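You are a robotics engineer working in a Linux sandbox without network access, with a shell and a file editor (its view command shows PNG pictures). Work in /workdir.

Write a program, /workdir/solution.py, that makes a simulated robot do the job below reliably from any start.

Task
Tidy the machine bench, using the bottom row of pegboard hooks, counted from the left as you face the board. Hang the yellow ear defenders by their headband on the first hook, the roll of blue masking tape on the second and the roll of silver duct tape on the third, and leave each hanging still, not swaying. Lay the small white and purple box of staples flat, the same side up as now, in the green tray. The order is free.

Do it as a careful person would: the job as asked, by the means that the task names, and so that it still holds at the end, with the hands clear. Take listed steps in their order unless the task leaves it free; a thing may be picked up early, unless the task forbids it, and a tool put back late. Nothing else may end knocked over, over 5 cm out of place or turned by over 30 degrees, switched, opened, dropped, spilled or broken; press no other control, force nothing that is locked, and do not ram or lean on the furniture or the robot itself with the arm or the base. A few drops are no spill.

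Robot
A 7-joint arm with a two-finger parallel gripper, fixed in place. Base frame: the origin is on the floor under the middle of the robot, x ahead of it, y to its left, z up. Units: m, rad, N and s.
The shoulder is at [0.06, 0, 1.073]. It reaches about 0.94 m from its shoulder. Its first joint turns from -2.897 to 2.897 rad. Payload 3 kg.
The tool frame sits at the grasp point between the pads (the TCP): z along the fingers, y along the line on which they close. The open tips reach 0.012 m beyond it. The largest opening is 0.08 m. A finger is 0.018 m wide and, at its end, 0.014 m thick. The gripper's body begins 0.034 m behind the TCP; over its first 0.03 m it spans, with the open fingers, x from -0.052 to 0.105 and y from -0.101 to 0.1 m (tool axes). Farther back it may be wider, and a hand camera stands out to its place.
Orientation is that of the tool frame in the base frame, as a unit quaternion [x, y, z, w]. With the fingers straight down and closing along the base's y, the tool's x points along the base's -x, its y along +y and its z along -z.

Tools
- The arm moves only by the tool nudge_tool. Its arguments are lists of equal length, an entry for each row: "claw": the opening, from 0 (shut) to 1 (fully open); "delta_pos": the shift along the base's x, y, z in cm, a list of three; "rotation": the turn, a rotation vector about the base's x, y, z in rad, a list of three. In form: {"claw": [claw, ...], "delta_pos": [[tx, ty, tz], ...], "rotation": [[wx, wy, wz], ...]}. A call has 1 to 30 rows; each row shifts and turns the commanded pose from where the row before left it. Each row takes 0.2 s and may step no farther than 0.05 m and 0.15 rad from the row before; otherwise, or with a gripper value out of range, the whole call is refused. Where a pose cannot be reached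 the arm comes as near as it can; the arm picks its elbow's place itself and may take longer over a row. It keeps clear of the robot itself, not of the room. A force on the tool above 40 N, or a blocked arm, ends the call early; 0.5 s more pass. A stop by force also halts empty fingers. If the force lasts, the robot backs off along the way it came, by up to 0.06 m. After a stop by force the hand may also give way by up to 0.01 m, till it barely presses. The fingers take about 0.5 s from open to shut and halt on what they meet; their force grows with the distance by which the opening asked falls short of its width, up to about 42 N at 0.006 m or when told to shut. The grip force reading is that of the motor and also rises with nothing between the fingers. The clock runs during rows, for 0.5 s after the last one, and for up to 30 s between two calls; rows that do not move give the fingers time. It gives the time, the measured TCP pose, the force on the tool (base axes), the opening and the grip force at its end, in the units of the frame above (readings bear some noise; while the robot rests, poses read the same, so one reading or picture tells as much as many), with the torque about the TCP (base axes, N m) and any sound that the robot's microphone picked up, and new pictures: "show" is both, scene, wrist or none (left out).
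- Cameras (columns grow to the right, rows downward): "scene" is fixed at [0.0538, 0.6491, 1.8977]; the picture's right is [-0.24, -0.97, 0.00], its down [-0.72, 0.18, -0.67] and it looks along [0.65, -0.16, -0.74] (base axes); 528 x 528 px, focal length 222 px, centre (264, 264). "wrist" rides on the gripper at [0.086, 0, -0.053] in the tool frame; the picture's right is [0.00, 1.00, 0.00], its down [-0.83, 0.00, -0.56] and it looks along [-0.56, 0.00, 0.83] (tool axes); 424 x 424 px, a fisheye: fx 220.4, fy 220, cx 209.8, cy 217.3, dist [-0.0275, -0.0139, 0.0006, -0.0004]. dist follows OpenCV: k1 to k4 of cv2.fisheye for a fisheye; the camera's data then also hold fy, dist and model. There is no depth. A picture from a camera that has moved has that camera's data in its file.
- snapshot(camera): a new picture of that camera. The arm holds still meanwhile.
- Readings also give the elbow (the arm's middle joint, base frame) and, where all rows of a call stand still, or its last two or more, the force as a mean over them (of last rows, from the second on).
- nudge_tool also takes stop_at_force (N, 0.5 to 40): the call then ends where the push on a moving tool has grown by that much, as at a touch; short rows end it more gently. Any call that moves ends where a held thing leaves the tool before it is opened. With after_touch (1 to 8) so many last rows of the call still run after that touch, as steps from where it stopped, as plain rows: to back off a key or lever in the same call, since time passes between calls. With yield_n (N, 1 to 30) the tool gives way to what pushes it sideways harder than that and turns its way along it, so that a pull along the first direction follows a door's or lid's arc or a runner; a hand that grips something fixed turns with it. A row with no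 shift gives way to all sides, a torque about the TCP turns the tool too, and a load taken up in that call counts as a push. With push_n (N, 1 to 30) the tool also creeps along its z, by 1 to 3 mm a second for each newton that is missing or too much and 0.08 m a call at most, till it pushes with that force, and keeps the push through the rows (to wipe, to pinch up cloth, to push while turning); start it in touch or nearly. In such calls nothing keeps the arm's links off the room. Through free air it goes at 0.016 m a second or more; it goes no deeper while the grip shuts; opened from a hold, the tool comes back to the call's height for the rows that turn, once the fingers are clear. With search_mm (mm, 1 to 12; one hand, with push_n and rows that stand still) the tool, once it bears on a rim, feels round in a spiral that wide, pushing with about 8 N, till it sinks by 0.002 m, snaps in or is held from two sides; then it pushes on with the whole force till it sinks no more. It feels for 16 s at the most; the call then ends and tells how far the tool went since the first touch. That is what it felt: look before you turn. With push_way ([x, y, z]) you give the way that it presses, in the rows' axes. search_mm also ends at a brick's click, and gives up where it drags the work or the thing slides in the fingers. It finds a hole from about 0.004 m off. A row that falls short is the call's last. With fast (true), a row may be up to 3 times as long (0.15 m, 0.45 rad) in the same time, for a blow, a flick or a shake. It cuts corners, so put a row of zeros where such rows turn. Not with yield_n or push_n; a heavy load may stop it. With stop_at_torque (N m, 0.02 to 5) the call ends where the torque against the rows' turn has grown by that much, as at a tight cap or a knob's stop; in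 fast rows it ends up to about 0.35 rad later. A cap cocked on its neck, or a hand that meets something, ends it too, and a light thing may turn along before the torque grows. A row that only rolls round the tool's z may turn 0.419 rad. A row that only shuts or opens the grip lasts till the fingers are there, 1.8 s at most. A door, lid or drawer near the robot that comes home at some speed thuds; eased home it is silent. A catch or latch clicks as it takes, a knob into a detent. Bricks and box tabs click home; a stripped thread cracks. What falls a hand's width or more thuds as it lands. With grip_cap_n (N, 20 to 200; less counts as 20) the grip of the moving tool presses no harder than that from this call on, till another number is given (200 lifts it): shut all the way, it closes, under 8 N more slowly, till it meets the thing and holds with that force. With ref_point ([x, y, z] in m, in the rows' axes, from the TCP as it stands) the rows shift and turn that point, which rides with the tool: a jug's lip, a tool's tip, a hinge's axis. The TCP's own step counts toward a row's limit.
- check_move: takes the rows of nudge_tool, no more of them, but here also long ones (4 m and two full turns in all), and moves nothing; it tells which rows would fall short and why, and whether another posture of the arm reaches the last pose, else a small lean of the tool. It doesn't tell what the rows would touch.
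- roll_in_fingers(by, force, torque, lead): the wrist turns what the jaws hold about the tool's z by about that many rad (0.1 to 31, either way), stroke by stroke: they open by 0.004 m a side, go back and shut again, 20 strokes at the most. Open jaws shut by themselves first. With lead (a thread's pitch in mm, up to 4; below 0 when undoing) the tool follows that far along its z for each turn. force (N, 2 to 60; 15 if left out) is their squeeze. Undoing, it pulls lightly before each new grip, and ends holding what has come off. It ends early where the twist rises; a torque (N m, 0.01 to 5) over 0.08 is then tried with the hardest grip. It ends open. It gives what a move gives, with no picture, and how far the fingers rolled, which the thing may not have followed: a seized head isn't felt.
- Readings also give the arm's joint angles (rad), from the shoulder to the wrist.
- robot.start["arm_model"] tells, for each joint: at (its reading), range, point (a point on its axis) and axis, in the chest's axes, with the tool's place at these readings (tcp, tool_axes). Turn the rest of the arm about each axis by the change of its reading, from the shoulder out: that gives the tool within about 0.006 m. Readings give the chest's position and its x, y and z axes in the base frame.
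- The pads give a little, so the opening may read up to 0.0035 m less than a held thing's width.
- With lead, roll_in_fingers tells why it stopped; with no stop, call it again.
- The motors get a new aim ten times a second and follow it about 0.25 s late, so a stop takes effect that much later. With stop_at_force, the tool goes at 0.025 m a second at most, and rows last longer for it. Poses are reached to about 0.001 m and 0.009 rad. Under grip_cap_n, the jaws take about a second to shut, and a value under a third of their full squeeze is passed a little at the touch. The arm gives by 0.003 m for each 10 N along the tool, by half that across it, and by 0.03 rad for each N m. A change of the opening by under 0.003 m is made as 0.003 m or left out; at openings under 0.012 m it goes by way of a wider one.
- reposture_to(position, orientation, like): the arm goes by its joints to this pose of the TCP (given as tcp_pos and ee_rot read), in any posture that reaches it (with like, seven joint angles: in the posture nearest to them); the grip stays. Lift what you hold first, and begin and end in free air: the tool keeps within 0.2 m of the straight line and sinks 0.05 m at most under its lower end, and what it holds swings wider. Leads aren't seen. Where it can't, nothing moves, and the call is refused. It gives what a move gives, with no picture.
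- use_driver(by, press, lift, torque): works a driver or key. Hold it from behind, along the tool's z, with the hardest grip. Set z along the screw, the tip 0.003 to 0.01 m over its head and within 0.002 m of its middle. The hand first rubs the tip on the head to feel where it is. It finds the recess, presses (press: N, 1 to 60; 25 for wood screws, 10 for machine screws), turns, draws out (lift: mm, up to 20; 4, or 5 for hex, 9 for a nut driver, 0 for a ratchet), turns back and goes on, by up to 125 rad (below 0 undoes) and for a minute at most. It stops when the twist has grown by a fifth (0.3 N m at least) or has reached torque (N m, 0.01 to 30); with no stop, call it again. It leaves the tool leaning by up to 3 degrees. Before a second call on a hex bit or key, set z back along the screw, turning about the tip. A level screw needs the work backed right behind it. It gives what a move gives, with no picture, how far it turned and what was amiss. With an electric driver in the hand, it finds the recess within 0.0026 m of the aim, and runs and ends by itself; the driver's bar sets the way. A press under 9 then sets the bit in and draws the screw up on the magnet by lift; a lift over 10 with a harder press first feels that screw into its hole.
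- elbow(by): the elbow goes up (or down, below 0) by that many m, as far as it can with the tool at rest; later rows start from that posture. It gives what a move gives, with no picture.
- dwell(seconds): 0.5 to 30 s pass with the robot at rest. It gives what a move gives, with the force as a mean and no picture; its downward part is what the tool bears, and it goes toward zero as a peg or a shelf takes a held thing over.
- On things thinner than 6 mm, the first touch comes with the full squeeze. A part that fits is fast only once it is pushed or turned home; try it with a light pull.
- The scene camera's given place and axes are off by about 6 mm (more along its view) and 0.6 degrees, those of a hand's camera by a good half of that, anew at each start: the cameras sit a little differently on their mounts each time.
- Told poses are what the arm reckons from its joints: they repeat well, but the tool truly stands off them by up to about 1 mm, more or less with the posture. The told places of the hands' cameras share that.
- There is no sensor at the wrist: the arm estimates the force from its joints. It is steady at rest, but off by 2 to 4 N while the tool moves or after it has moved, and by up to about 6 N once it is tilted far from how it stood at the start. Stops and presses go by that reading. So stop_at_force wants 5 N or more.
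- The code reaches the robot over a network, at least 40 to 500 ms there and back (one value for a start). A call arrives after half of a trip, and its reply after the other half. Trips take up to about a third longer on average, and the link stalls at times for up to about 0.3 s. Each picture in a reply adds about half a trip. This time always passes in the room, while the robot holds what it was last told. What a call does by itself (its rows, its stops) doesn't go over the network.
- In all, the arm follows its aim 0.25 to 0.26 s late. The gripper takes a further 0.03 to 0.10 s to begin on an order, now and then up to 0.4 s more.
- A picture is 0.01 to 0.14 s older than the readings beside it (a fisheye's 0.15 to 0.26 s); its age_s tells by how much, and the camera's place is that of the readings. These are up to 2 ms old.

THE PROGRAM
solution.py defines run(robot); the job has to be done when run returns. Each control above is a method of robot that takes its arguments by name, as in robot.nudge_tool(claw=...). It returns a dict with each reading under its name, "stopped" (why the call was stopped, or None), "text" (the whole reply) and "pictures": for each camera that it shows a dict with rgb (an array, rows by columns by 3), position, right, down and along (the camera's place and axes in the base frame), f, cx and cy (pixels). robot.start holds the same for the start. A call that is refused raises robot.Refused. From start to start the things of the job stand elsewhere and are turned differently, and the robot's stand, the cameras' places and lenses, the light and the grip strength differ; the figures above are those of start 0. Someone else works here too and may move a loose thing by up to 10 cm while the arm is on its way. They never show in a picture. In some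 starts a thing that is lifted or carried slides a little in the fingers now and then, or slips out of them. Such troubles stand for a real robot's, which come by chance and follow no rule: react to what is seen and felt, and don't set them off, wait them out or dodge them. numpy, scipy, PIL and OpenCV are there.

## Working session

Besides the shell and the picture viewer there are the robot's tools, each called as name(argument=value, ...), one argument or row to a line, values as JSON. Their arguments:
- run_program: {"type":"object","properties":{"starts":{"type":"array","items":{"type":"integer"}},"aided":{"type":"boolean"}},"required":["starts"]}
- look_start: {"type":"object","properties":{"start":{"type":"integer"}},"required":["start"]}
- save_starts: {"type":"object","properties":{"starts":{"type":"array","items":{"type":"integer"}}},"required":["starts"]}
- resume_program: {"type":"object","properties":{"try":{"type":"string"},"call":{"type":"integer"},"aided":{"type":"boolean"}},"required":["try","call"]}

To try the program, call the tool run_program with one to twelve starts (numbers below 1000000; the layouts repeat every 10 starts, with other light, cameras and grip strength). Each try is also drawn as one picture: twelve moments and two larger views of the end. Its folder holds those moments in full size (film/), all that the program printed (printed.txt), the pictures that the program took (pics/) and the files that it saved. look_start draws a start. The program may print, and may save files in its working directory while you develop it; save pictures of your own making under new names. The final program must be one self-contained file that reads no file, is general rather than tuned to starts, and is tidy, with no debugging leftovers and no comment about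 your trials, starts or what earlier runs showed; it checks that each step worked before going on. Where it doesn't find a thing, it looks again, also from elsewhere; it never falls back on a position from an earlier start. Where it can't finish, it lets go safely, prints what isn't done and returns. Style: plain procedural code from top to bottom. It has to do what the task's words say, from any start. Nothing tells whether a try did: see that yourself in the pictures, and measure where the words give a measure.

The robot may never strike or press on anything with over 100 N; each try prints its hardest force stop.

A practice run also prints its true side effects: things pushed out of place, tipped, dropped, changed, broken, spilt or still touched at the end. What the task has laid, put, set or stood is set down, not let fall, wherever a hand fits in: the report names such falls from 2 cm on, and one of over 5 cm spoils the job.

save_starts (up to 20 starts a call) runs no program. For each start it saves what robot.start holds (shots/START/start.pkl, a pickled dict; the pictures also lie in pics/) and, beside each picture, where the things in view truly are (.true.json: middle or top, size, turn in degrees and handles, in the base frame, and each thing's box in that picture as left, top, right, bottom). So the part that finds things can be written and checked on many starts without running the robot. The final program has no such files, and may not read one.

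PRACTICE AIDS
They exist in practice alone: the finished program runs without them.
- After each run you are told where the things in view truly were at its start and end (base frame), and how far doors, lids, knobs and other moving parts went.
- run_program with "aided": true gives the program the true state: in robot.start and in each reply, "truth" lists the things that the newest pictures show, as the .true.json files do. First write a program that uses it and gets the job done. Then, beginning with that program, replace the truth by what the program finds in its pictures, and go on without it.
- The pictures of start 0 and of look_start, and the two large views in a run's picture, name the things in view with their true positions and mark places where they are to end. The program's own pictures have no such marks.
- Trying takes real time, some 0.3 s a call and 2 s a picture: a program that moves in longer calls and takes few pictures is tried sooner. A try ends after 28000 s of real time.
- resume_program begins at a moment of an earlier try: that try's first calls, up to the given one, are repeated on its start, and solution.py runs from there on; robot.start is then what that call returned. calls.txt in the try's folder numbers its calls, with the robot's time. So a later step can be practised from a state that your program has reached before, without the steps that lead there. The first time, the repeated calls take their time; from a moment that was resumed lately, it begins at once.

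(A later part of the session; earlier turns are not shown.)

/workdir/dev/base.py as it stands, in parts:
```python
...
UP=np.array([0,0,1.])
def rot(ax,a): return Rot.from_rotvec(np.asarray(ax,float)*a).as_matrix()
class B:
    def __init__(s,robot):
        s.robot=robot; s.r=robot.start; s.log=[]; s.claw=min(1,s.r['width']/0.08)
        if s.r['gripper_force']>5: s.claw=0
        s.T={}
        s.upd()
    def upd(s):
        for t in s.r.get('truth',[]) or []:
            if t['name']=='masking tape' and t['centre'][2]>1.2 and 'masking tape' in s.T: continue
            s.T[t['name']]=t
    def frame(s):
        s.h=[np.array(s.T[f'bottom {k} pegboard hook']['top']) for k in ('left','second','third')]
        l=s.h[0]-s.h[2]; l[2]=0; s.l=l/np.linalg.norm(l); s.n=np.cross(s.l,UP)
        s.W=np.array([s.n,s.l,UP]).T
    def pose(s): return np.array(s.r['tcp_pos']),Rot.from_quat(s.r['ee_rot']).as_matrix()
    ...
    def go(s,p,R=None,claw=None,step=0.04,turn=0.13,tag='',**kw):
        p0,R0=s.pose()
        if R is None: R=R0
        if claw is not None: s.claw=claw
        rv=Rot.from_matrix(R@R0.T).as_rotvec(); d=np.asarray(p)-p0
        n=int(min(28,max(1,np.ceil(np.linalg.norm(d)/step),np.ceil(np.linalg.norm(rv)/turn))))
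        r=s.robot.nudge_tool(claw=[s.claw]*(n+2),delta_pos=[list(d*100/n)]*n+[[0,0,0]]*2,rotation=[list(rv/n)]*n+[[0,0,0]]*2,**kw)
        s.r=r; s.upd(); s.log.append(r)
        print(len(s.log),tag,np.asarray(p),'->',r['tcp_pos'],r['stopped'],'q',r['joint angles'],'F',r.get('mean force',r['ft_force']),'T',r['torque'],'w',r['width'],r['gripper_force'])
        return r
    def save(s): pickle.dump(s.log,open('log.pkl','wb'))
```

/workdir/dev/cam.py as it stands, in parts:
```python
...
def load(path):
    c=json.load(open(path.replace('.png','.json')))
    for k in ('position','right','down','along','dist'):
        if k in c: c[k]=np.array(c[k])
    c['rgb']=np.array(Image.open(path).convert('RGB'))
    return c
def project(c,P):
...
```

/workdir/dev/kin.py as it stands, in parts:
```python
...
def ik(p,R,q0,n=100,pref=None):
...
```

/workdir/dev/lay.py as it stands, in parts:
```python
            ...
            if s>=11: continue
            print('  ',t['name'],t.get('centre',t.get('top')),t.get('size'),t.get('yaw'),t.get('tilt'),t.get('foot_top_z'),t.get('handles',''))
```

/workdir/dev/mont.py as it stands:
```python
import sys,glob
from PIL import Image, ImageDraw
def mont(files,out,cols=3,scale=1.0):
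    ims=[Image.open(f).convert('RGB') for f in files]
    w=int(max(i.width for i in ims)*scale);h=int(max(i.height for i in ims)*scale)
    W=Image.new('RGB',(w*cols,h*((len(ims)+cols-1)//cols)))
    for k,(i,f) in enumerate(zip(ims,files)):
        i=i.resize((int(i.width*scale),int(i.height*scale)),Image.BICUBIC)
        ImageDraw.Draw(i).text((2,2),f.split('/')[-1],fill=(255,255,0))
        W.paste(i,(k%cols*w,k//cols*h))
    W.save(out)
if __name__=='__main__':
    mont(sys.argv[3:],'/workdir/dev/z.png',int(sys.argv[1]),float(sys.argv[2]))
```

View /workdir/dev/z.png

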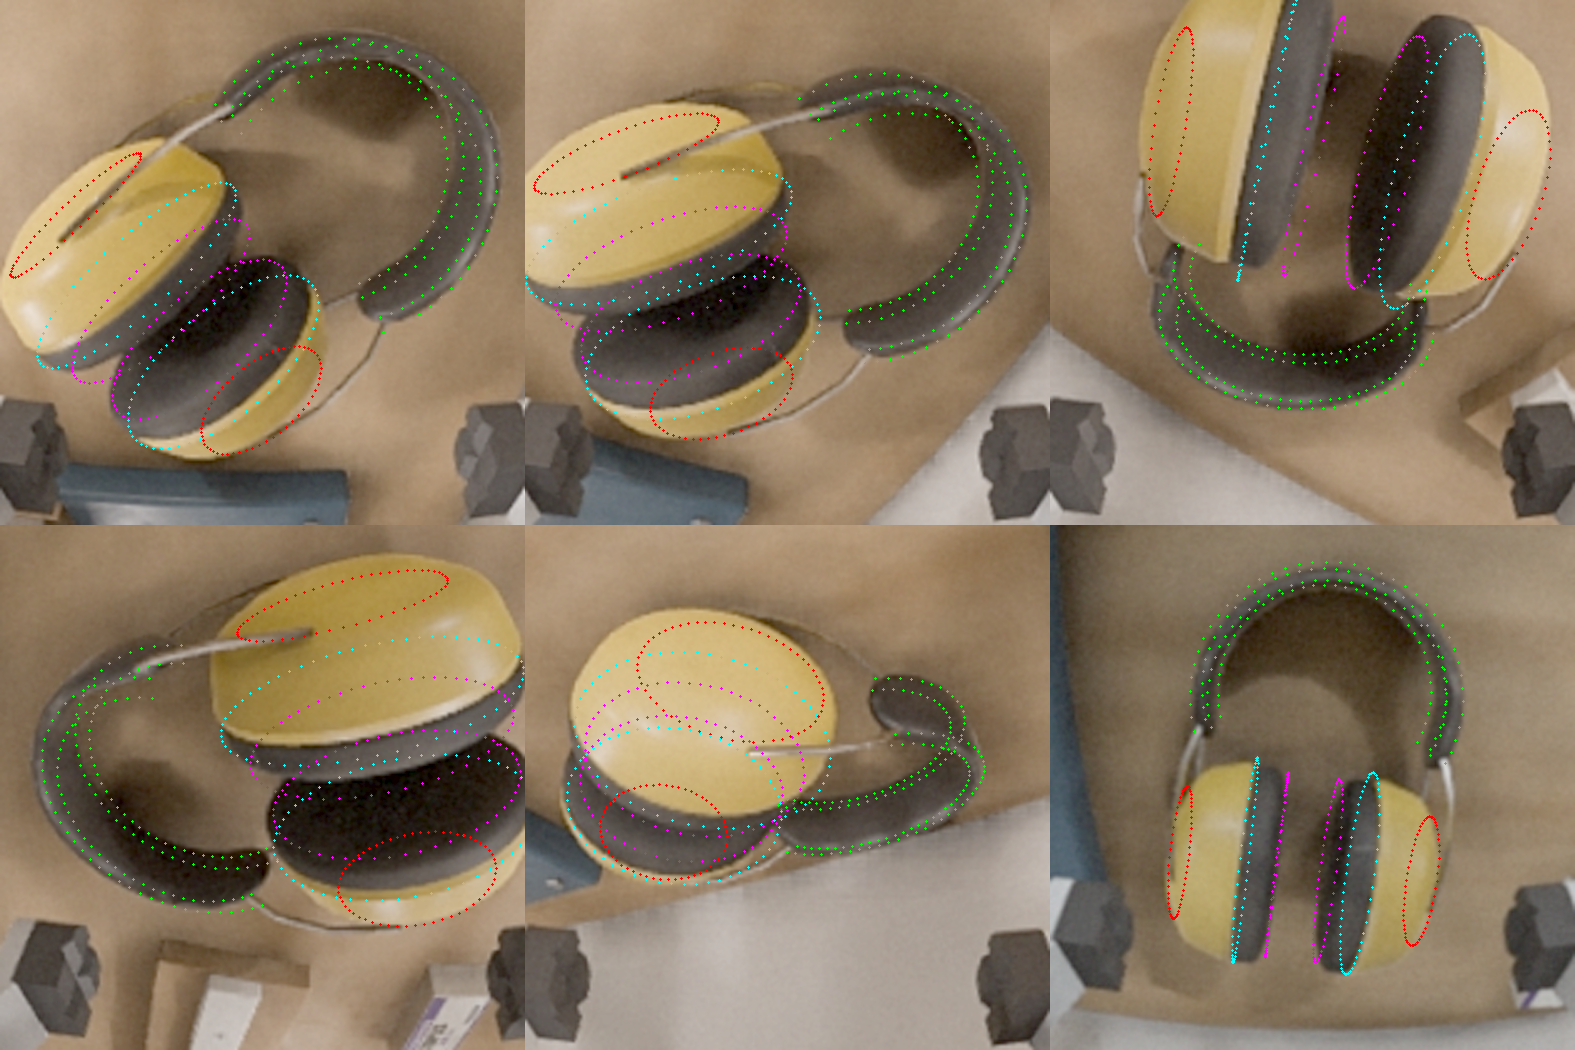

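```bash
cd /workdir/dev; cat > room.py <<'E'
from cam import *
def roomframe(s):
    T={t['name']:t for c in ('scene','wrist') for t in json.load(open(f'/workdir/shots/{s}/pics/000_{c}.true.json'))['things']}
    t=T['bottom left pegboard hook']; a=np.radians(t['yaw']+90)
    W=np.array([[np.cos(a),-np.sin(a),0],[np.sin(a),np.cos(a),0],[0,0,1]])
    o=np.array(t['top'])+W[:,0]*0.051; o[2]=0
    return o,W
def toroom(c,s):
    o,W=roomframe(s); c=dict(c); c['position']=W.T@(c['position']-o)
    for k in ('right','down','along'): c[k]=W.T@c[k]
    return c
E
cat > t5.py <<'E'
from room import *
BOX={'shelf':(-0.10,0,-0.72,-0.09,1.295,1.33),'head':(-0.40,-0.13,-0.90,-0.77,1.16,1.28),'motor':(-0.28,-0.17,-0.89,-0.785,1.28,1.43),'lever':(-0.53,-0.33,-0.94,-0.90,1.24,1.40),
'base':(-0.58,-0.12,-1.07,-0.60,0.88,0.905),'fence':(-0.32,-0.29,-1.07,-0.60,0.92,0.97),'jig':(-0.21,-0.12,-0.31,-0.06,0.88,0.90),'strip':(-0.18,-0.15,-0.31,-0.06,0.90,0.92),'nailer':(-0.58,-0.40,-0.19,0.08,0.88,0.94),'bench':(-0.68,-0.04,-2.2,-0.02,0.879,0.88)}
out=[]
for s,crop in ((8,(120,60,400,460)),(11,(170,170,500,500)),(9,(200,130,528,460)),(13,(120,60,400,460))):
    c=toroom(load(f'/workdir/shots/{s}/pics/000_scene.png'),s)
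    x0,y0,x1,y1=crop; k=2.2 if x1-x0<300 else 2.2
    im=cv2.resize(c['rgb'][y0:y1,x0:x1],None,fx=k,fy=k,interpolation=cv2.INTER_CUBIC); im=np.uint8(255*(im/255.)**0.75)
    for n,b in BOX.items():
        P=np.array([[b[i],b[2+j],b[4+m]] for i in (0,1) for j in (0,1) for m in (0,1)])
        q=((project(c,P)-[x0,y0]+.5)*k).astype(int)
        for i in range(8):
            for j in (1,2,4):
                if not i&j: cv2.line(im,tuple(map(int,q[i])),tuple(map(int,q[i|j])),(0,255,255),1)
    out.append(im)
W=np.zeros((1610,1350,3),np.uint8)
for im,(x,y) in zip(out,((0,0),(620,0),(620,730),(0,730))):
    W[y:y+im.shape[0],x:x+im.shape[1]]=im[:1610-y]
Image.fromarray(W).save('z.png')
E
python3 t5.py
```

```text
(no output)
```

View /workdir/dev/z.png

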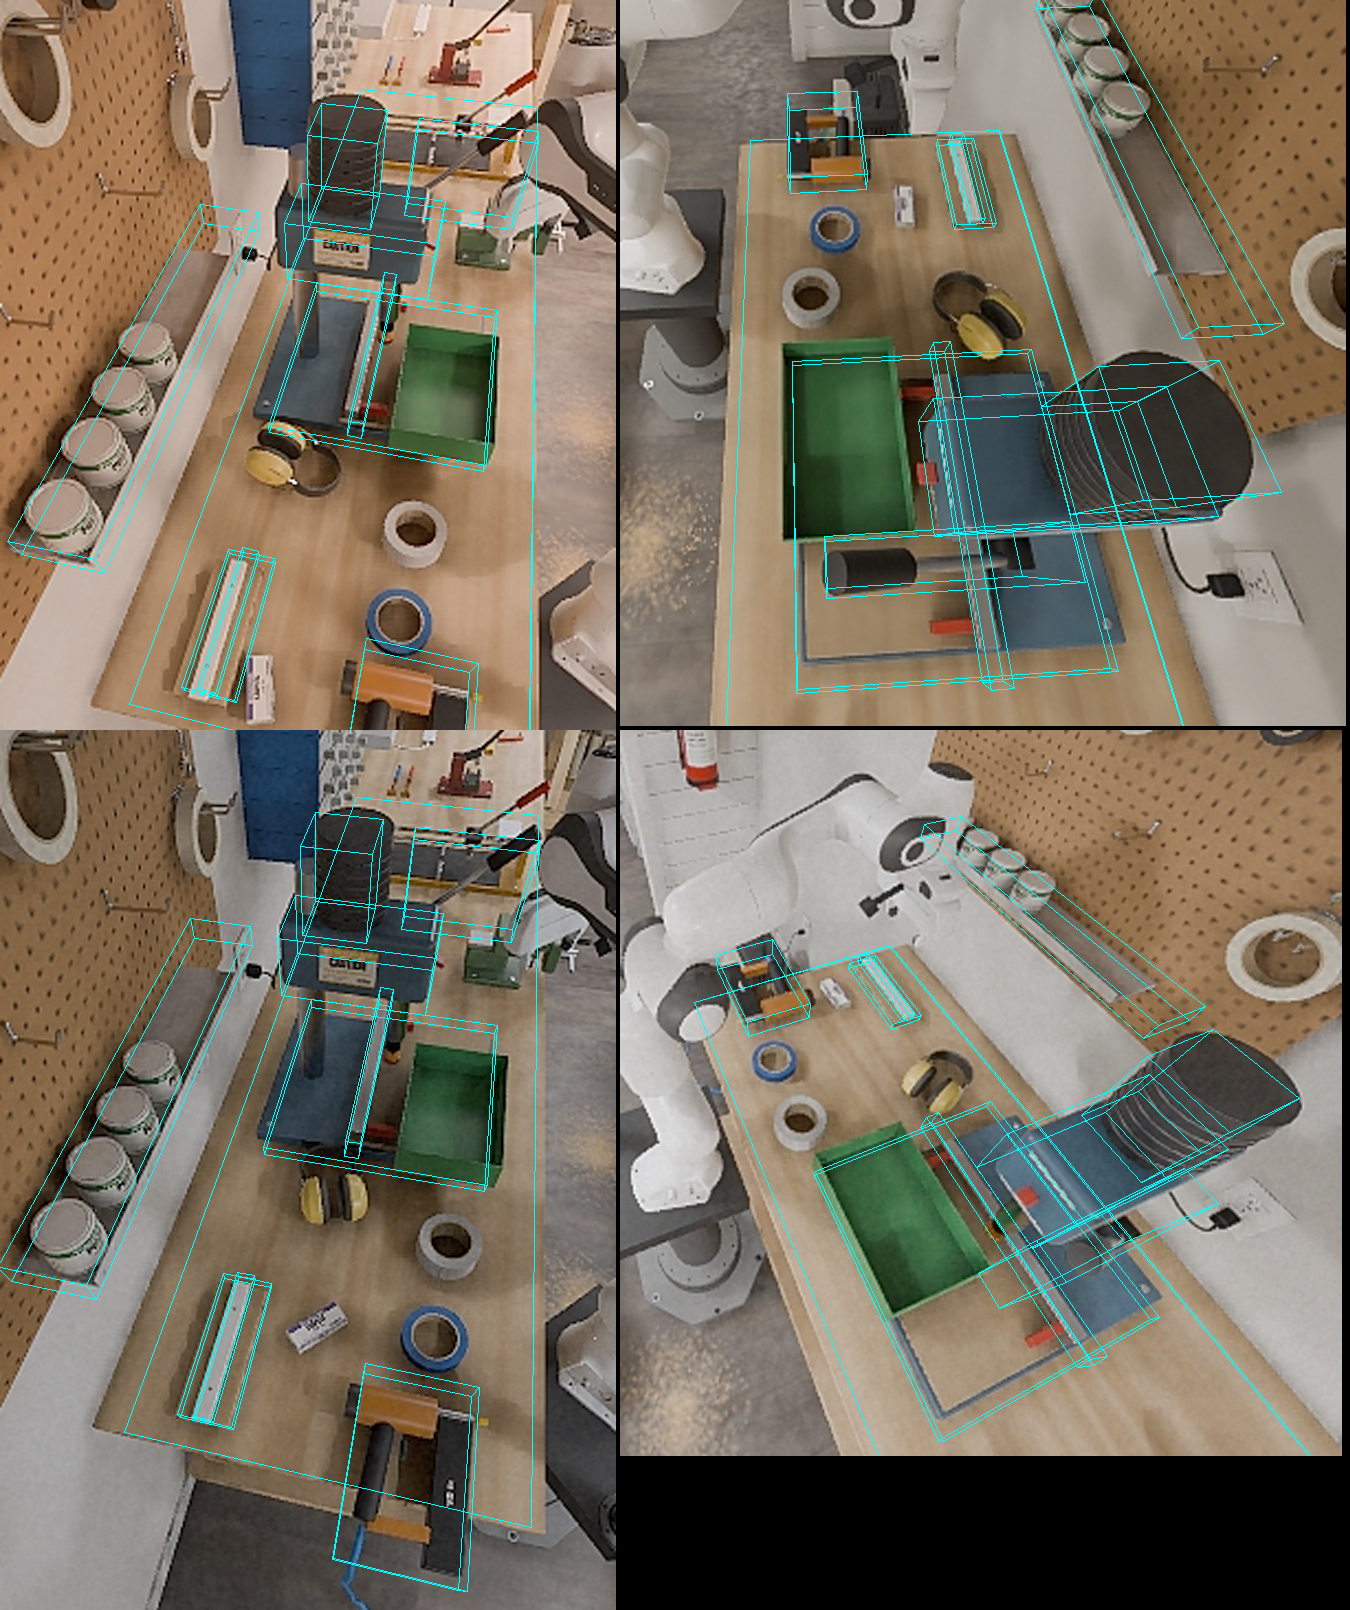

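```bash
cd /workdir; cat >> dev/base.py <<'E'
import kin
def best_q(p,R,near=None):
    out=[]
    az=np.arctan2(p[1],p[0]-0.06)
    for q7 in (-3,-1.5,0,1.5):
        for q6 in (0.3,1.5):
            pref=np.array([az,0.3,0,1.4,0,q6,q7])
            q,e,a=kin.ik(p,R,pref,60)
            out.append((e+0.3*a+0.001*(abs(q[2])+abs(q[4]))+0.002*max(0,abs(q[6]+0.785)-2.5),q))
    return min(out,key=lambda t:t[0])[1]
def rep(s,p,R,tag='',like=None):
    q=best_q(p,R) if like is None else like
    t0=s.r['t']
    r=s.robot.reposture_to(position=list(p),orientation=list(Rot.from_matrix(R).as_quat()),like=list(q))
    s.r=r; s.log.append(r)
    print(len(s.log),'REP',tag,p,'like',np.round(q,2),'->',r['tcp_pos'],r['stopped'],'q',r['joint angles'],'dt',round(r['t']-t0,1),'w',r['width'],r['gripper_force'])
B.rep=rep
def grip(s,c,**kw):
    s.claw=c
    r=s.robot.nudge_tool(claw=[c]*4,delta_pos=[[0,0,0]]*4,rotation=[[0,0,0]]*4,**kw)
    s.r=r; s.upd(); s.log.append(r)
    print(len(s.log),'grip',c,r['tcp_pos'],'F',r.get('mean force'),'T',r['torque'],'w',r['width'],r['gripper_force'])
B.grip=grip
def show(s,name):
    for t in s.r.get('truth',[]):
        if t['name']==name and (name!='masking tape' or abs(np.array(t['centre'])@s.l-s.h[1]@s.l)<0.1 and t['centre'][2]<1.6): print('   truth',t['centre'],t['yaw'],t['tilt'],t['foot_top_z'],t.get('handles'))
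B.show=show
E
cat > solution.py <<'E'
import sys; sys.path.insert(0,'/workdir/dev')
from base import *
def run(robot):
    b=B(robot); b.frame(); W=b.W; n,l=b.n,b.l
    t=b.T['ear defenders']
    RE=rot(UP,np.radians(t['yaw']))@rot([1,0,0],-0.2)
    oE=np.array(t['centre'])-0.044*rot(UP,np.radians(t['yaw']))[:,1]
    g=np.array([0.036,0.02,0.016]); G=np.array([[0,1,0],[1,0,0],[0,0,-1.]]).T
    p=oE+RE@g; R=RE@G
    b.rep(W@[0.5,p@l,1.15],R)
    b.go(p+UP*0.12,R,claw=0.72,show='wrist')
    b.go(p-R[:,2]*0.05,R,show='wrist')
    b.go(p,R,step=0.01,show='wrist',stop_at_force=8); b.show('ear defenders')
    b.grip(0,show='wrist'); b.show('ear defenders')
    b.go(p+UP*0.05,R,step=0.02,show='wrist'); b.show('ear defenders')
    b.go(W@[0.55,0.1,1.15],R,show='wrist'); b.show('ear defenders')
    H=np.array([-l,UP,-n]).T
    o=b.h[0]+0.051*n; o[2]=1.456-0.083
    R=H@G
    def at(d,dz): return o-n*d+UP*dz+H@g
    b.rep(at(0.2,0.03),R)
    b.go(at(0.13,0.03),R,show='both'); b.show('ear defenders')
    b.go(at(0.06,0.028),R,step=0.02,show='both'); b.show('ear defenders')
    b.go(at(0.053,0.008),R,step=0.01,show='wrist'); b.show('ear defenders')
    b.go(at(0.053,-0.01),R,step=0.002,show='wrist',stop_at_force=5); b.show('ear defenders')
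    b.grip(0.72,show='wrist'); b.show('ear defenders')
    p,_=b.pose()
    b.go(p-n*0.08,R,step=0.01,show='both'); b.show('ear defenders')
    for k in range(6):
        b.grip(0.72,show='wrist'); b.show('ear defenders')
    b.save()
E
```

```text
(no output)
```

run_program(
  starts=[4],
  aided=true,
)

```text
start 4: the program ran to its end; ended at 42 s after 20 calls; force stops 0; side effects: none; picture: runs/004_start4/film.png
truly, at the start (base frame, m): ear defenders middle [0.661, -0.095, 0.921], turned 82.0 degrees; bottom left pegboard hook top [0.827, 0.418, 1.503], turned -90.0 degrees; masking tape middle [0.331, 0.151, 0.892], turned 11.0 degrees; bottom second pegboard hook top [0.843, 0.164, 1.502], turned -90.0 degrees; duct tape middle [0.414, -0.065, 0.904], turned 55.0 degrees; bottom third pegboard hook top [0.827, -0.064, 1.503], turned -90.0 degrees; staple box middle [0.8, 0.073, 0.892], turned 170.0 degrees; offcuts tray inside top [0.39, -0.32, 0.928], turned 90.0 degrees; putty jar middle [0.819, 0.037, 1.335], turned -89.0 degrees; putty jar middle [0.819, 0.118, 1.335], turned -94.0 degrees; putty jar middle [0.818, 0.199, 1.335], turned -96.0 degrees; putty jar middle [0.818, 0.284, 1.335], turned -91.0 degrees
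truly, at the end (base frame, m): ear defenders middle [0.747, -0.091, 0.921], turned 82.0 degrees; bottom left pegboard hook top [0.827, 0.418, 1.503], turned -90.0 degrees; masking tape middle [0.331, 0.151, 0.892], turned 11.0 degrees; bottom second pegboard hook top [0.843, 0.164, 1.502], turned -90.0 degrees; duct tape middle [0.414, -0.065, 0.904], turned 55.0 degrees; bottom third pegboard hook top [0.827, -0.064, 1.503], turned -90.0 degrees; putty jar middle [0.818, 0.284, 1.335], turned -91.0 degrees; putty jar middle [0.818, 0.199, 1.335], turned -96.0 degrees; putty jar middle [0.819, 0.118, 1.335], turned -94.0 degrees; masking tape middle [0.854, 0.418, 1.668], turned 80.0 degrees; putty jar middle [0.819, 0.037, 1.335], turned -89.0 degrees
truly, parts that move: borer quill slides from 0 (shut) to 50 (open) mm: -0 at the start, -0 to -0 on the way, -0 at the end; borer spindle turns from 0 (shut) to 360 (open) degrees: 0 at the start, 0 to 0 on the way, 0 at the end; nailer trigger slides from 0 (shut) to 8 (open) mm: -0 at the start, -0 to -0 on the way, -0 at the end
 0.068, 0.225, 1.583, -1.689, 0.658, -1.442] dt 3.4 w 0.0 17.1
9  [0.732 0.382 1.423] -> [0.7321, 0.3816, 1.4227] None q [0.401, 0.276, 0.206, 1.328, -1.663, 0.602, -1.524] F [-2.29, -1.67, 4.62] T [-0.14, 0.65, 0.02] w 0.0 16.7
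   truth [0.747, -0.091, 0.921] 82.0 0 [0.88, 0.962] [[0.658, -0.079, 0.897]]
10  [0.802 0.382 1.421] -> [0.8022, 0.3821, 1.4209] None q [0.379, 0.546, 0.213, 0.965, -1.573, 0.552, -1.696] F [-1.79, -2.29, 5.0] T [0.01, 0.75, 0.18] w 0.0 17.5
   truth [0.747, -0.091, 0.921] 82.0 0 [0.88, 0.962] [[0.658, -0.079, 0.897]]
11  [0.809 0.382 1.401] -> [0.8087, 0.3823, 1.4014] None q [0.386, 0.557, 0.192, 0.986, -1.613, 0.541, -1.637] F [-2.51, -1.75, 5.35] T [-0.2, 0.83, 0.18] w 0.0 17.0
   truth [0.747, -0.091, 0.921] 82.0 0 [0.88, 0.962] [[0.658, -0.079, 0.897]]
12  [0.809 0.382 1.383] -> [0.8092, 0.3819, 1.3833] None q [0.396, 0.543, 0.169, 1.035, -1.665, 0.545, -1.569] F [-2.41, -1.2, 4.56] T [0.03, 0.78, 0.1] w 0.0 17.3
   truth [0.747, -0.091, 0.921] 82.0 0 [0.88, 0.962] [[0.658, -0.079, 0.897]]
13 grip 0.72 [0.8092, 0.3819, 1.3833] F [-2.34, -1.16, 4.58] T [0.04, 0.76, 0.13] w 0.0574 0.0
   truth [0.747, -0.091, 0.921] 82.0 0 [0.88, 0.962] [[0.658, -0.079, 0.897]]
14  [0.7292 0.3819 1.3833] -> [0.7289, 0.3821, 1.3838] None q [0.442, 0.251, 0.155, 1.428, -1.756, 0.606, -1.389] F [-2.98, -2.55, 4.43] T [-0.12, 0.55, 0.21] w 0.0574 0.1
   truth [0.747, -0.091, 0.921] 82.0 0 [0.88, 0.962] [[0.658, -0.079, 0.897]]
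15 grip 0.72 [0.729, 0.3822, 1.3837] F [-2.86, -2.35, 4.45] T [-0.11, 0.57, 0.19] w 0.0574 0.1
   truth [0.747, -0.091, 0.921] 82.0 0 [0.88, 0.962] [[0.658, -0.079, 0.897]]
16 grip 0.72 [0.7289, 0.3822, 1.3838] F [-2.89, -2.35, 4.47] T [-0.12, 0.57, 0.17] w 0.0574 0.0
   truth [0.747, -0.091, 0.921] 82.0 0 [0.88, 0.962] [[0.658, -0.079, 0.897]]
17 grip 0.72 [0.7289, 0.3822, 1.3838] F [-2.9, -2.34, 4.46] T [-0.13, 0.56, 0.17] w 0.0574 0.1
   truth [0.747, -0.091, 0.921] 82.0 0 [0.88, 0.962] [[0.658, -0.079, 0.897]]
18 grip 0.72 [0.7289, 0.3822, 1.3838] F [-2.9, -2.34, 4.47] T [-0.12, 0.58, 0.18] w 0.0574 0.2
   truth [0.747, -0.091, 0.921] 82.0 0 [0.88, 0.962] [[0.658, -0.079, 0.897]]
19 grip 0.72 [0.7289, 0.3822, 1.3838] F [-2.91, -2.36, 4.45] T [-0.11, 0.59, 0.18] w 0.0574 0.1
   truth [0.747, -0.091, 0.921] 82.0 0 [0.88, 0.962] [[0.658, -0.079, 0.897]]
20 grip 0.72 [0.7289, 0.3822, 1.3838] F [-2.92, -2.33, 4.46] T [-0.11, 0.58, 0.18] w 0.0574 0.0
   truth [0.747, -0.091, 0.921] 82.0 0 [0.88, 0.962] [[0.658, -0.079, 0.897]]
```

```bash
cd /workdir; P=runs/004_start4; head -14 $P/printed.txt; python3 dev/mont.py 4 0.9 $(ls $P/pics/*wrist.png | sed -n '1,8p')
```

```text
1 REP  [ 0.5    -0.0623  1.15  ] like [-0.14 -0.48 -0.    2.4   0.    1.02 -0.  ] -> [0.4993, -0.0622, 1.15] None q [-0.134, -0.48, -0.005, 2.407, 0.0, 1.012, -0.003] dt 2.2 w 0.08 0.2
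2  [ 0.687  -0.0623  1.0527] -> [0.6881, -0.0619, 1.0527] None q [-0.113, 0.171, 0.017, 1.955, -0.016, 0.824, 0.059] F [-0.47, -0.5, 1.03] T [0.05, -0.14, -0.02] w 0.0579 0.1
3  [ 0.6772 -0.0609  0.9817] -> [0.6765, -0.0611, 0.9815] None q [-0.112, 0.227, 0.014, 2.077, -0.028, 0.635, 0.059] F [-0.13, -1.79, 1.38] T [0.2, 0.24, -0.16] w 0.0579 0.1
4  [ 0.687  -0.0623  0.9327] -> [0.6867, -0.062, 0.9324] None q [-0.115, 0.335, 0.017, 2.061, -0.019, 0.546, 0.052] F [-0.55, -1.5, 2.02] T [0.35, 0.17, 0.18] w 0.0579 0.0
   truth [0.747, -0.091, 0.921] 82.0 0 [0.88, 0.962] [[0.658, -0.079, 0.897]]
5 grip 0 [0.6867, -0.0621, 0.9326] F [-0.55, -1.52, 2.04] T [0.34, 0.17, 0.18] w 0.0 17.9
   truth [0.747, -0.091, 0.921] 82.0 0 [0.88, 0.962] [[0.658, -0.079, 0.897]]
6  [ 0.687  -0.0623  0.9827] -> [0.6875, -0.063, 0.9824] None q [-0.112, 0.255, 0.014, 2.035, -0.026, 0.649, 0.058] F [-0.76, -0.69, 0.38] T [0.07, 0.14, -0.07] w 0.0 17.4
   truth [0.747, -0.091, 0.921] 82.0 0 [0.88, 0.962] [[0.658, -0.079, 0.897]]
7  [0.55 0.1  1.15] -> [0.5498, 0.1008, 1.1501] None q [0.049, -0.297, 0.159, 2.234, -0.021, 1.014, 0.356] F [-1.0, -0.34, 0.77] T [0.2, 0.26, -0.04] w 0.0 16.9
   truth [0.747, -0.091, 0.921] 82.0 0 [0.88, 0.962] [[0.658, -0.079, 0.897]]
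8 REP  [0.662 0.382 1.423] like [ 0.61  0.07  0.03  1.58 -1.68  0.65 -1.44] -> [0.6618, 0.3819, 1.4232] None q [0.428, 0.068, 0.225, 1.583, -1.689, 0.658, -1.442] dt 3.4 w 0.0 17.1
9  [0.732 0.382 1.423] -> [0.7321, 0.3816, 1.4227] None q [0.401, 0.276, 0.206, 1.328, -1.663, 0.602, -1.524] F [-2.29, -1.67, 4.62] T [-0.14, 0.65, 0.02] w 0.0 16.7
   truth [0.747, -0.091, 0.921] 82.0 0 [0.88, 0.962] [[0.658, -0.079, 0.897]]
```

View /workdir/dev/z.png

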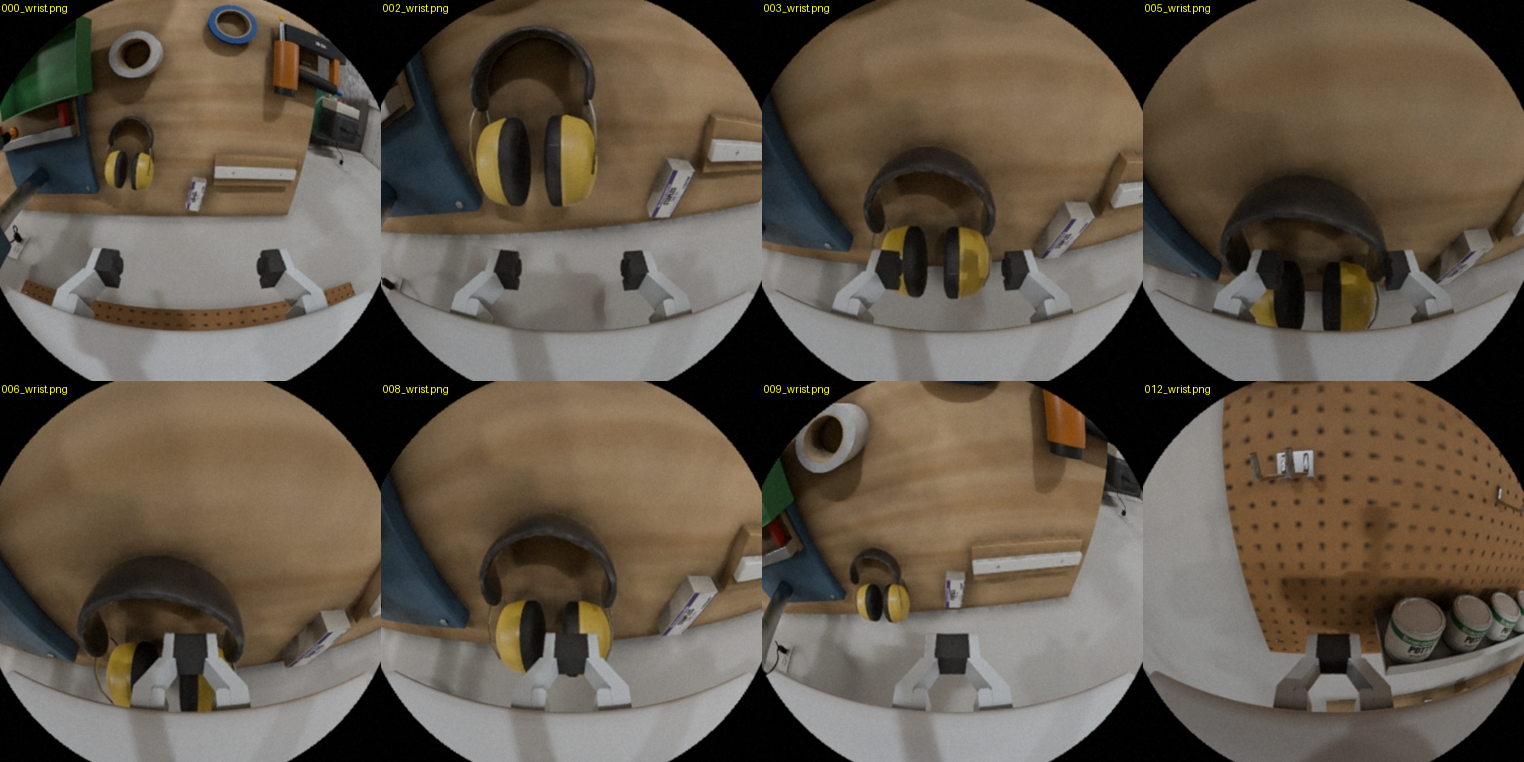

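```bash
cd /workdir; python3 - <<'E'
s=open('solution.py').read()
s=s.replace("""    t=b.T['ear defenders']
    RE=rot(UP,np.radians(t['yaw']))@rot([1,0,0],-0.2)
    oE=np.array(t['centre'])-0.044*rot(UP,np.radians(t['yaw']))[:,1]
    g=np.array([0.036,0.02,0.016]); G=np.array([[0,1,0],[1,0,0],[0,0,-1.]]).T
    p=oE+RE@g; R=RE@G
    b.rep(W@[0.5,p@l,1.15],R)
    b.go(p+UP*0.12,R,claw=0.72,show='wrist')
    b.go(p-R[:,2]*0.05,R,show='wrist')
""","""    g=np.array([0.036,0.02,0.016]); G=np.array([[0,1,0],[1,0,0],[0,0,-1.]]).T
    def aim():
        t=b.T['ear defenders']
        RE=rot(UP,np.radians(t['yaw']))@rot([1,0,0],-0.2)
        oE=np.array(t['centre'])-0.044*rot(UP,np.radians(t['yaw']))[:,1]
        return oE+RE@g,RE@G
    p,R=aim()
    b.rep(W@[0.5,p@l,1.15],R)
    b.go(p+UP*0.09,R,claw=0.72,show='wrist')
    p,R=aim()
    b.go(p-R[:,2]*0.06,R,show='wrist')
    p,R=aim()
""").replace("b.go(p+UP*0.05,R,step","b.go(p+UP*0.04,R,step").replace("    b.go(W@[0.55,0.1,1.15]","    b.go(W@[0.6,p@l,1.04])\n    b.go(W@[0.55,0.1,1.15]")
open('solution.py','w').write(s)
E
```

```text
(no output)
```

run_program(
  starts=[4],
  aided=true,
)

```text
start 4: the program ran to its end; ended at 44 s after 21 calls; force stops 0; side effects: none; picture: runs/005_start4/film.png
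truly, at the start (base frame, m): ear defenders middle [0.661, -0.095, 0.921], turned 82.0 degrees; bottom left pegboard hook top [0.827, 0.418, 1.503], turned -90.0 degrees; masking tape middle [0.331, 0.151, 0.892], turned 11.0 degrees; bottom second pegboard hook top [0.843, 0.164, 1.502], turned -90.0 degrees; duct tape middle [0.414, -0.065, 0.904], turned 55.0 degrees; bottom third pegboard hook top [0.827, -0.064, 1.503], turned -90.0 degrees; staple box middle [0.8, 0.073, 0.892], turned 170.0 degrees; offcuts tray inside top [0.39, -0.32, 0.928], turned 90.0 degrees; putty jar middle [0.819, 0.037, 1.335], turned -89.0 degrees; putty jar middle [0.819, 0.118, 1.335], turned -94.0 degrees; putty jar middle [0.818, 0.199, 1.335], turned -96.0 degrees; putty jar middle [0.818, 0.284, 1.335], turned -91.0 degrees
truly, at the end (base frame, m): ear defenders middle [0.819, 0.423, 1.418], turned -93.0 degrees; bottom left pegboard hook top [0.827, 0.418, 1.503], turned -90.0 degrees; masking tape middle [0.331, 0.151, 0.892], turned 11.0 degrees; bottom second pegboard hook top [0.843, 0.164, 1.502], turned -90.0 degrees; duct tape middle [0.414, -0.065, 0.904], turned 55.0 degrees; bottom third pegboard hook top [0.827, -0.064, 1.503], turned -90.0 degrees; putty jar middle [0.818, 0.284, 1.335], turned -91.0 degrees; putty jar middle [0.818, 0.199, 1.335], turned -96.0 degrees; putty jar middle [0.819, 0.118, 1.335], turned -94.0 degrees; masking tape middle [0.854, 0.418, 1.668], turned 80.0 degrees; putty jar middle [0.819, 0.037, 1.335], turned -89.0 degrees
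truly, parts that move: borer quill slides from 0 (shut) to 50 (open) mm: -0 at the start, -0 to -0 on the way, -0 at the end; borer spindle turns from 0 (shut) to 360 (open) degrees: 0 at the start, 0 to 0 on the way, 0 at the end; nailer trigger slides from 0 (shut) to 8 (open) mm: -0 at the start, -0 to -0 on the way, -0 at the end
.658, 0.586, -1.522] F [-2.1, -1.37, 1.71] T [-0.1, 0.49, 0.28] w 0.0509 22.3
   truth [0.74, 0.419, 1.446] -90.0 101 [1.344, 1.548] [[0.746, 0.42, 1.538]]
11  [0.802 0.382 1.421] -> [0.802, 0.3815, 1.4207] None q [0.403, 0.541, 0.171, 0.97, -1.552, 0.545, -1.698] F [-2.18, -2.49, 1.77] T [-0.21, 0.59, 0.18] w 0.0509 22.3
   truth [0.809, 0.419, 1.444] -90.0 101 [1.342, 1.545] [[0.815, 0.42, 1.536]]
12  [0.809 0.382 1.401] -> [0.8084, 0.3828, 1.4016] None q [0.41, 0.555, 0.154, 0.984, -1.59, 0.534, -1.644] F [-1.57, -1.63, 3.27] T [-0.14, 0.99, 0.22] w 0.0509 22.5
   truth [0.816, 0.421, 1.425] -90.0 101 [1.323, 1.526] [[0.822, 0.421, 1.517]]
13  [0.809 0.382 1.383] -> [0.8089, 0.381, 1.396] stopped in row 6: the force on the tool changed by as much as was asked; the commanded pose now lies on the row's line, as far along as the tool got q [0.415, 0.548, 0.143, 1.004, -1.607, 0.541, -1.611] F [-1.9, -2.7, 5.2] T [0.05, 0.94, 0.23] w 0.0509 22.1
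   truth [0.816, 0.419, 1.419] -90.0 101 [1.317, 1.521] [[0.822, 0.419, 1.512]]
14 grip 0.72 [0.8088, 0.3822, 1.396] F [-2.17, -2.06, 5.35] T [-0.04, 0.99, 0.29] w 0.0579 0.4
   truth [0.818, 0.42, 1.418] -95.0 99 [1.314, 1.523] [[0.827, 0.413, 1.511]]
15  [0.7288 0.3822 1.396 ] -> [0.7287, 0.3826, 1.3959] None q [0.466, 0.253, 0.124, 1.403, -1.723, 0.59, -1.428] F [-3.1, -2.42, 3.57] T [-0.03, 0.56, 0.08] w 0.0579 0.0
   truth [0.819, 0.423, 1.418] -93.0 99 [1.311, 1.525] [[0.827, 0.413, 1.51]]
16 grip 0.72 [0.7288, 0.3825, 1.3958] F [-3.35, -2.28, 3.6] T [-0.03, 0.57, 0.07] w 0.0579 0.1
   truth [0.819, 0.423, 1.418] -93.0 99 [1.311, 1.525] [[0.827, 0.413, 1.51]]
17 grip 0.72 [0.7288, 0.3826, 1.3958] F [-3.36, -2.27, 3.6] T [-0.03, 0.56, 0.04] w 0.0579 0.0
   truth [0.819, 0.423, 1.418] -93.0 99 [1.311, 1.525] [[0.827, 0.413, 1.51]]
18 grip 0.72 [0.7288, 0.3826, 1.3958] F [-3.35, -2.28, 3.61] T [-0.04, 0.59, 0.08] w 0.0579 0.0
   truth [0.819, 0.423, 1.418] -93.0 99 [1.311, 1.525] [[0.827, 0.413, 1.51]]
19 grip 0.72 [0.7288, 0.3825, 1.3958] F [-3.37, -2.31, 3.59] T [-0.04, 0.58, 0.05] w 0.0579 0.0
   truth [0.819, 0.423, 1.418] -93.0 99 [1.311, 1.525] [[0.827, 0.413, 1.51]]
20 grip 0.72 [0.7288, 0.3825, 1.3958] F [-3.38, -2.28, 3.6] T [-0.03, 0.58, 0.07] w 0.0579 0.1
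   truth [0.819, 0.423, 1.418] -93.0 99 [1.311, 1.525] [[0.827, 0.413, 1.51]]
21 grip 0.72 [0.7288, 0.3825, 1.3958] F [-3.35, -2.28, 3.6] T [-0.04, 0.58, 0.05] w 0.0579 0.1
   truth [0.819, 0.423, 1.418] -93.0 99 [1.311, 1.525] [[0.827, 0.413, 1.51]]
```

```bash
cd /workdir; P=$(ls -d runs/* | tail -1); head -24 $P/printed.txt | cut -c1-230; python3 dev/mont.py 4 0.9 $(ls $P/pics/*wrist.png | sed -n '3,14p')
```

```text
1 REP  [ 0.5    -0.0623  1.15  ] like [-0.14 -0.48 -0.    2.4   0.    1.02 -0.  ] -> [0.5001, -0.0622, 1.1497] None q [-0.134, -0.475, -0.005, 2.402, -0.003, 1.019, 0.005] dt 2.2 w 0.08 0.2
2  [ 0.687  -0.0623  1.0227] -> [0.6875, -0.0622, 1.0228] None q [-0.112, 0.199, 0.016, 2.0, -0.023, 0.738, 0.052] F [-0.35, -0.47, 1.0] T [0.02, -0.14, -0.02] w 0.0579 0.1
3  [ 0.6752 -0.0606  0.9915] -> [0.6749, -0.0608, 0.9913] None q [-0.113, 0.208, 0.016, 2.077, -0.014, 0.654, 0.056] F [-0.42, -1.69, 1.44] T [0.33, 0.09, 0.08] w 0.0579 0.1
4  [ 0.687  -0.0623  0.9327] -> [0.6864, -0.0622, 0.9332] None q [-0.11, 0.333, 0.012, 2.061, -0.023, 0.55, 0.056] F [-0.38, -0.17, 3.64] T [-0.04, 0.08, 0.02] w 0.0578 0.0
   truth [0.661, -0.096, 0.921] 82.0 0 [0.88, 0.963] [[0.572, -0.084, 0.897]]
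5 grip 0 [0.6873, -0.0626, 0.933] F [-0.5, -0.22, 2.39] T [0.14, 0.08, 0.08] w 0.0509 22.5
   truth [0.661, -0.097, 0.921] 82.0 0 [0.88, 0.962] [[0.572, -0.085, 0.897]]
6  [ 0.687  -0.0623  0.9727] -> [0.687, -0.062, 0.9727] None q [-0.112, 0.267, 0.014, 2.046, -0.016, 0.623, 0.051] F [-0.59, -0.98, -1.08] T [0.24, 0.09, 0.03] w 0.0509 22.5
   truth [0.661, -0.096, 0.961] 82.0 0 [0.919, 1.003] [[0.573, -0.085, 0.936]]
7  [ 0.6    -0.0623  1.04  ] -> [0.5993, -0.0627, 1.0395] None q [-0.12, -0.07, 0.005, 2.299, -0.003, 0.707, 0.024] F [-0.59, -1.34, -1.72] T [0.28, 0.02, 0.02] w 0.0509 22.5
8  [0.55 0.1  1.15] -> [0.5504, 0.1001, 1.1504] None q [0.01, -0.298, 0.194, 2.234, -0.014, 1.014, 0.347] F [-0.71, -0.57, -1.38] T [0.18, -0.13, 0.12] w 0.0509 22.1
   truth [0.524, 0.066, 1.139] 82.0 0 [1.097, 1.18] [[0.435, 0.078, 1.115]]
9 REP  [0.662 0.382 1.423] like [ 0.61  0.07  0.03  1.58 -1.68  0.65 -1.44] -> [0.6614, 0.3825, 1.4229] None q [0.468, 0.068, 0.185, 1.583, -1.684, 0.66, -1.443] dt 5.6 w 0.0509 22.5
10  [0.732 0.382 1.423] -> [0.7328, 0.3812, 1.4227] None q [0.433, 0.274, 0.162, 1.328, -1.658, 0.586, -1.522] F [-2.1, -1.37, 1.71] T [-0.1, 0.49, 0.28] w 0.0509 22.3
   truth [0.74, 0.419, 1.446] -90.0 101 [1.344, 1.548] [[0.746, 0.42, 1.538]]
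11  [0.802 0.382 1.421] -> [0.802, 0.3815, 1.4207] None q [0.403, 0.541, 0.171, 0.97, -1.552, 0.545, -1.698] F [-2.18, -2.49, 1.77] T [-0.21, 0.59, 0.18] w 0.0509 22.3
   truth [0.809, 0.419, 1.444] -90.0 101 [1.342, 1.545] [[0.815, 0.42, 1.536]]
12  [0.809 0.382 1.401] -> [0.8084, 0.3828, 1.4016] None q [0.41, 0.555, 0.154, 0.984, -1.59, 0.534, -1.644] F [-1.57, -1.63, 3.27] T [-0.14, 0.99, 0.22] w 0.0509 22.5
   truth [0.816, 0.421, 1.425] -90.0 101 [1.323, 1.526] [[0.822, 0.421, 1.517]]
13  [0.809 0.382 1.383] -> [0.8089, 0.381, 1.396] stopped in row 6: the force on the tool changed by as much as was asked; the commanded pose now lies on the row's line, as far along as the tool got q [0.415, 0.548, 0.143, 1.004, 
   truth [0.816, 0.419, 1.419] -90.0 101 [1.317, 1.521] [[0.822, 0.419, 1.512]]
14 grip 0.72 [0.8088, 0.3822, 1.396] F [-2.17, -2.06, 5.35] T [-0.04, 0.99, 0.29] w 0.0579 0.4
   truth [0.818, 0.42, 1.418] -95.0 99 [1.314, 1.523] [[0.827, 0.413, 1.511]]
15  [0.7288 0.3822 1.396 ] -> [0.7287, 0.3826, 1.3959] None q [0.466, 0.253, 0.124, 1.403, -1.723, 0.59, -1.428] F [-3.1, -2.42, 3.57] T [-0.03, 0.56, 0.08] w 0.0579 0.0
```

View /workdir/dev/z.png

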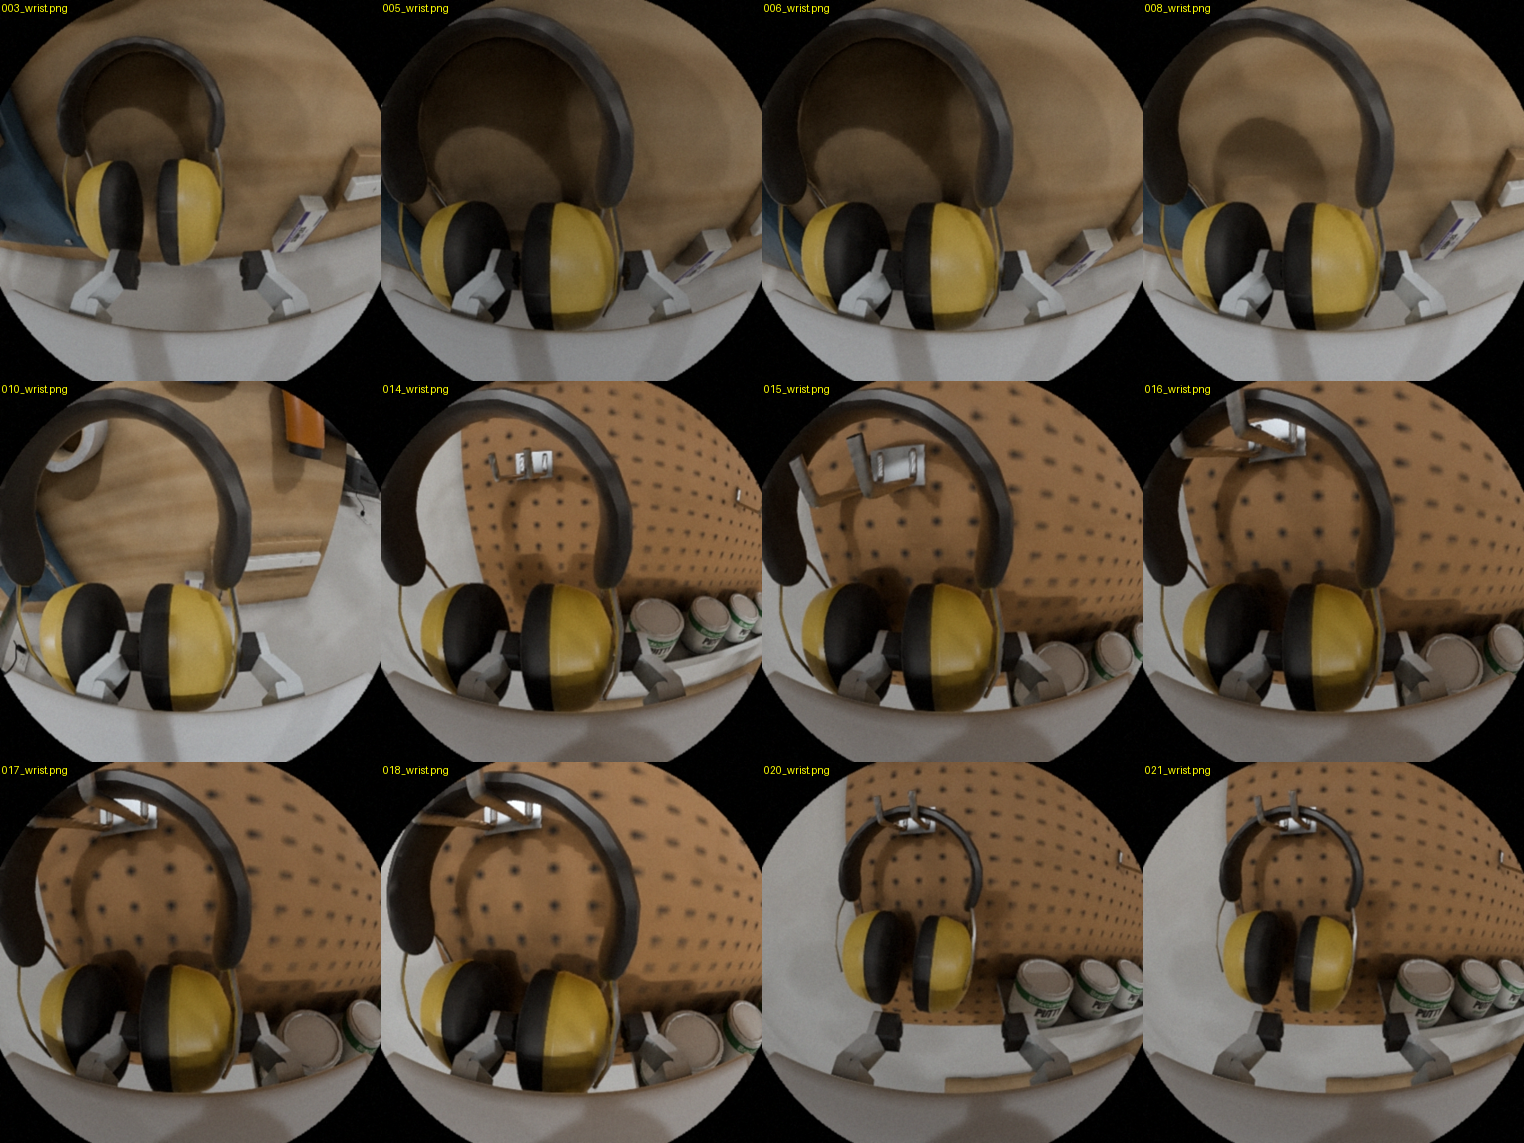

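```bash
cd /workdir; cat > solution.py <<'E'
import sys; sys.path.insert(0,'/workdir/dev')
from base import *
def run(robot):
    b=B(robot); b.frame(); W=b.W; n,l=b.n,b.l
    G=np.array([[0,1,0],[1,0,0],[0,0,-1.]]).T
    H=np.array([-l,UP,-n]).T
    for name,k,half,side,yaw,bd,dp,df in (('duct tape',2,0.024,-1,0,0.051,0.056,0.046),('masking tape',1,0.0125,1,np.pi,0.035,0.04,0.03)):
        g=np.array([side*0.047,0,half-0.009])
        def aim():
            t=b.T[name]
            RE=W@rot(UP,yaw+np.pi/2*(1 if k==2 else -1)+(0 if k==2 else 0)) if k==2 else W@rot(UP,np.pi)
            if k==2: RE=W@rot(UP,np.pi/2)
            return np.array(t['centre'])+RE@g,RE@G
        p,R=aim()
        b.rep(W@[0.45,p@l,1.15],R)
        b.go(p+UP*0.09,R,claw=0.5,show='wrist')
        p,R=aim()
        b.go(p-R[:,2]*0.05,R,show='wrist')
        p,R=aim()
        b.go(p,R,step=0.01,show='wrist',stop_at_force=8); b.show(name)
        b.grip(0,show='wrist'); b.show(name)
        b.go(p+UP*0.2,R,step=0.03,show='wrist'); b.show(name)
        o=b.h[k]+bd*n; o[2]=1.502-0.038
        R=H@G
        def at(d,dz): return o-n*d+UP*dz+H@g
        b.rep(at(0.2,0.03),R)
        b.go(at(0.14,0.03),R,show='both'); b.show(name)
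        b.go(at(dp-0.004,0.028),R,step=0.02,show='both'); b.show(name)
        b.go(at(df,0.008),R,step=0.01,show='wrist'); b.show(name)
        b.go(at(df,-0.01),R,step=0.002,show='wrist',stop_at_force=5); b.show(name)
        b.grip(0.45,show='wrist'); b.show(name)
        p,_=b.pose()
        b.go(p-n*0.08,R,step=0.01,show='both'); b.show(name)
        for i in range(5):
            b.grip(0.45,show='wrist'); b.show(name)
        b.go(p-n*0.2,R)
    b.save()
E
```

```text
(no output)
```

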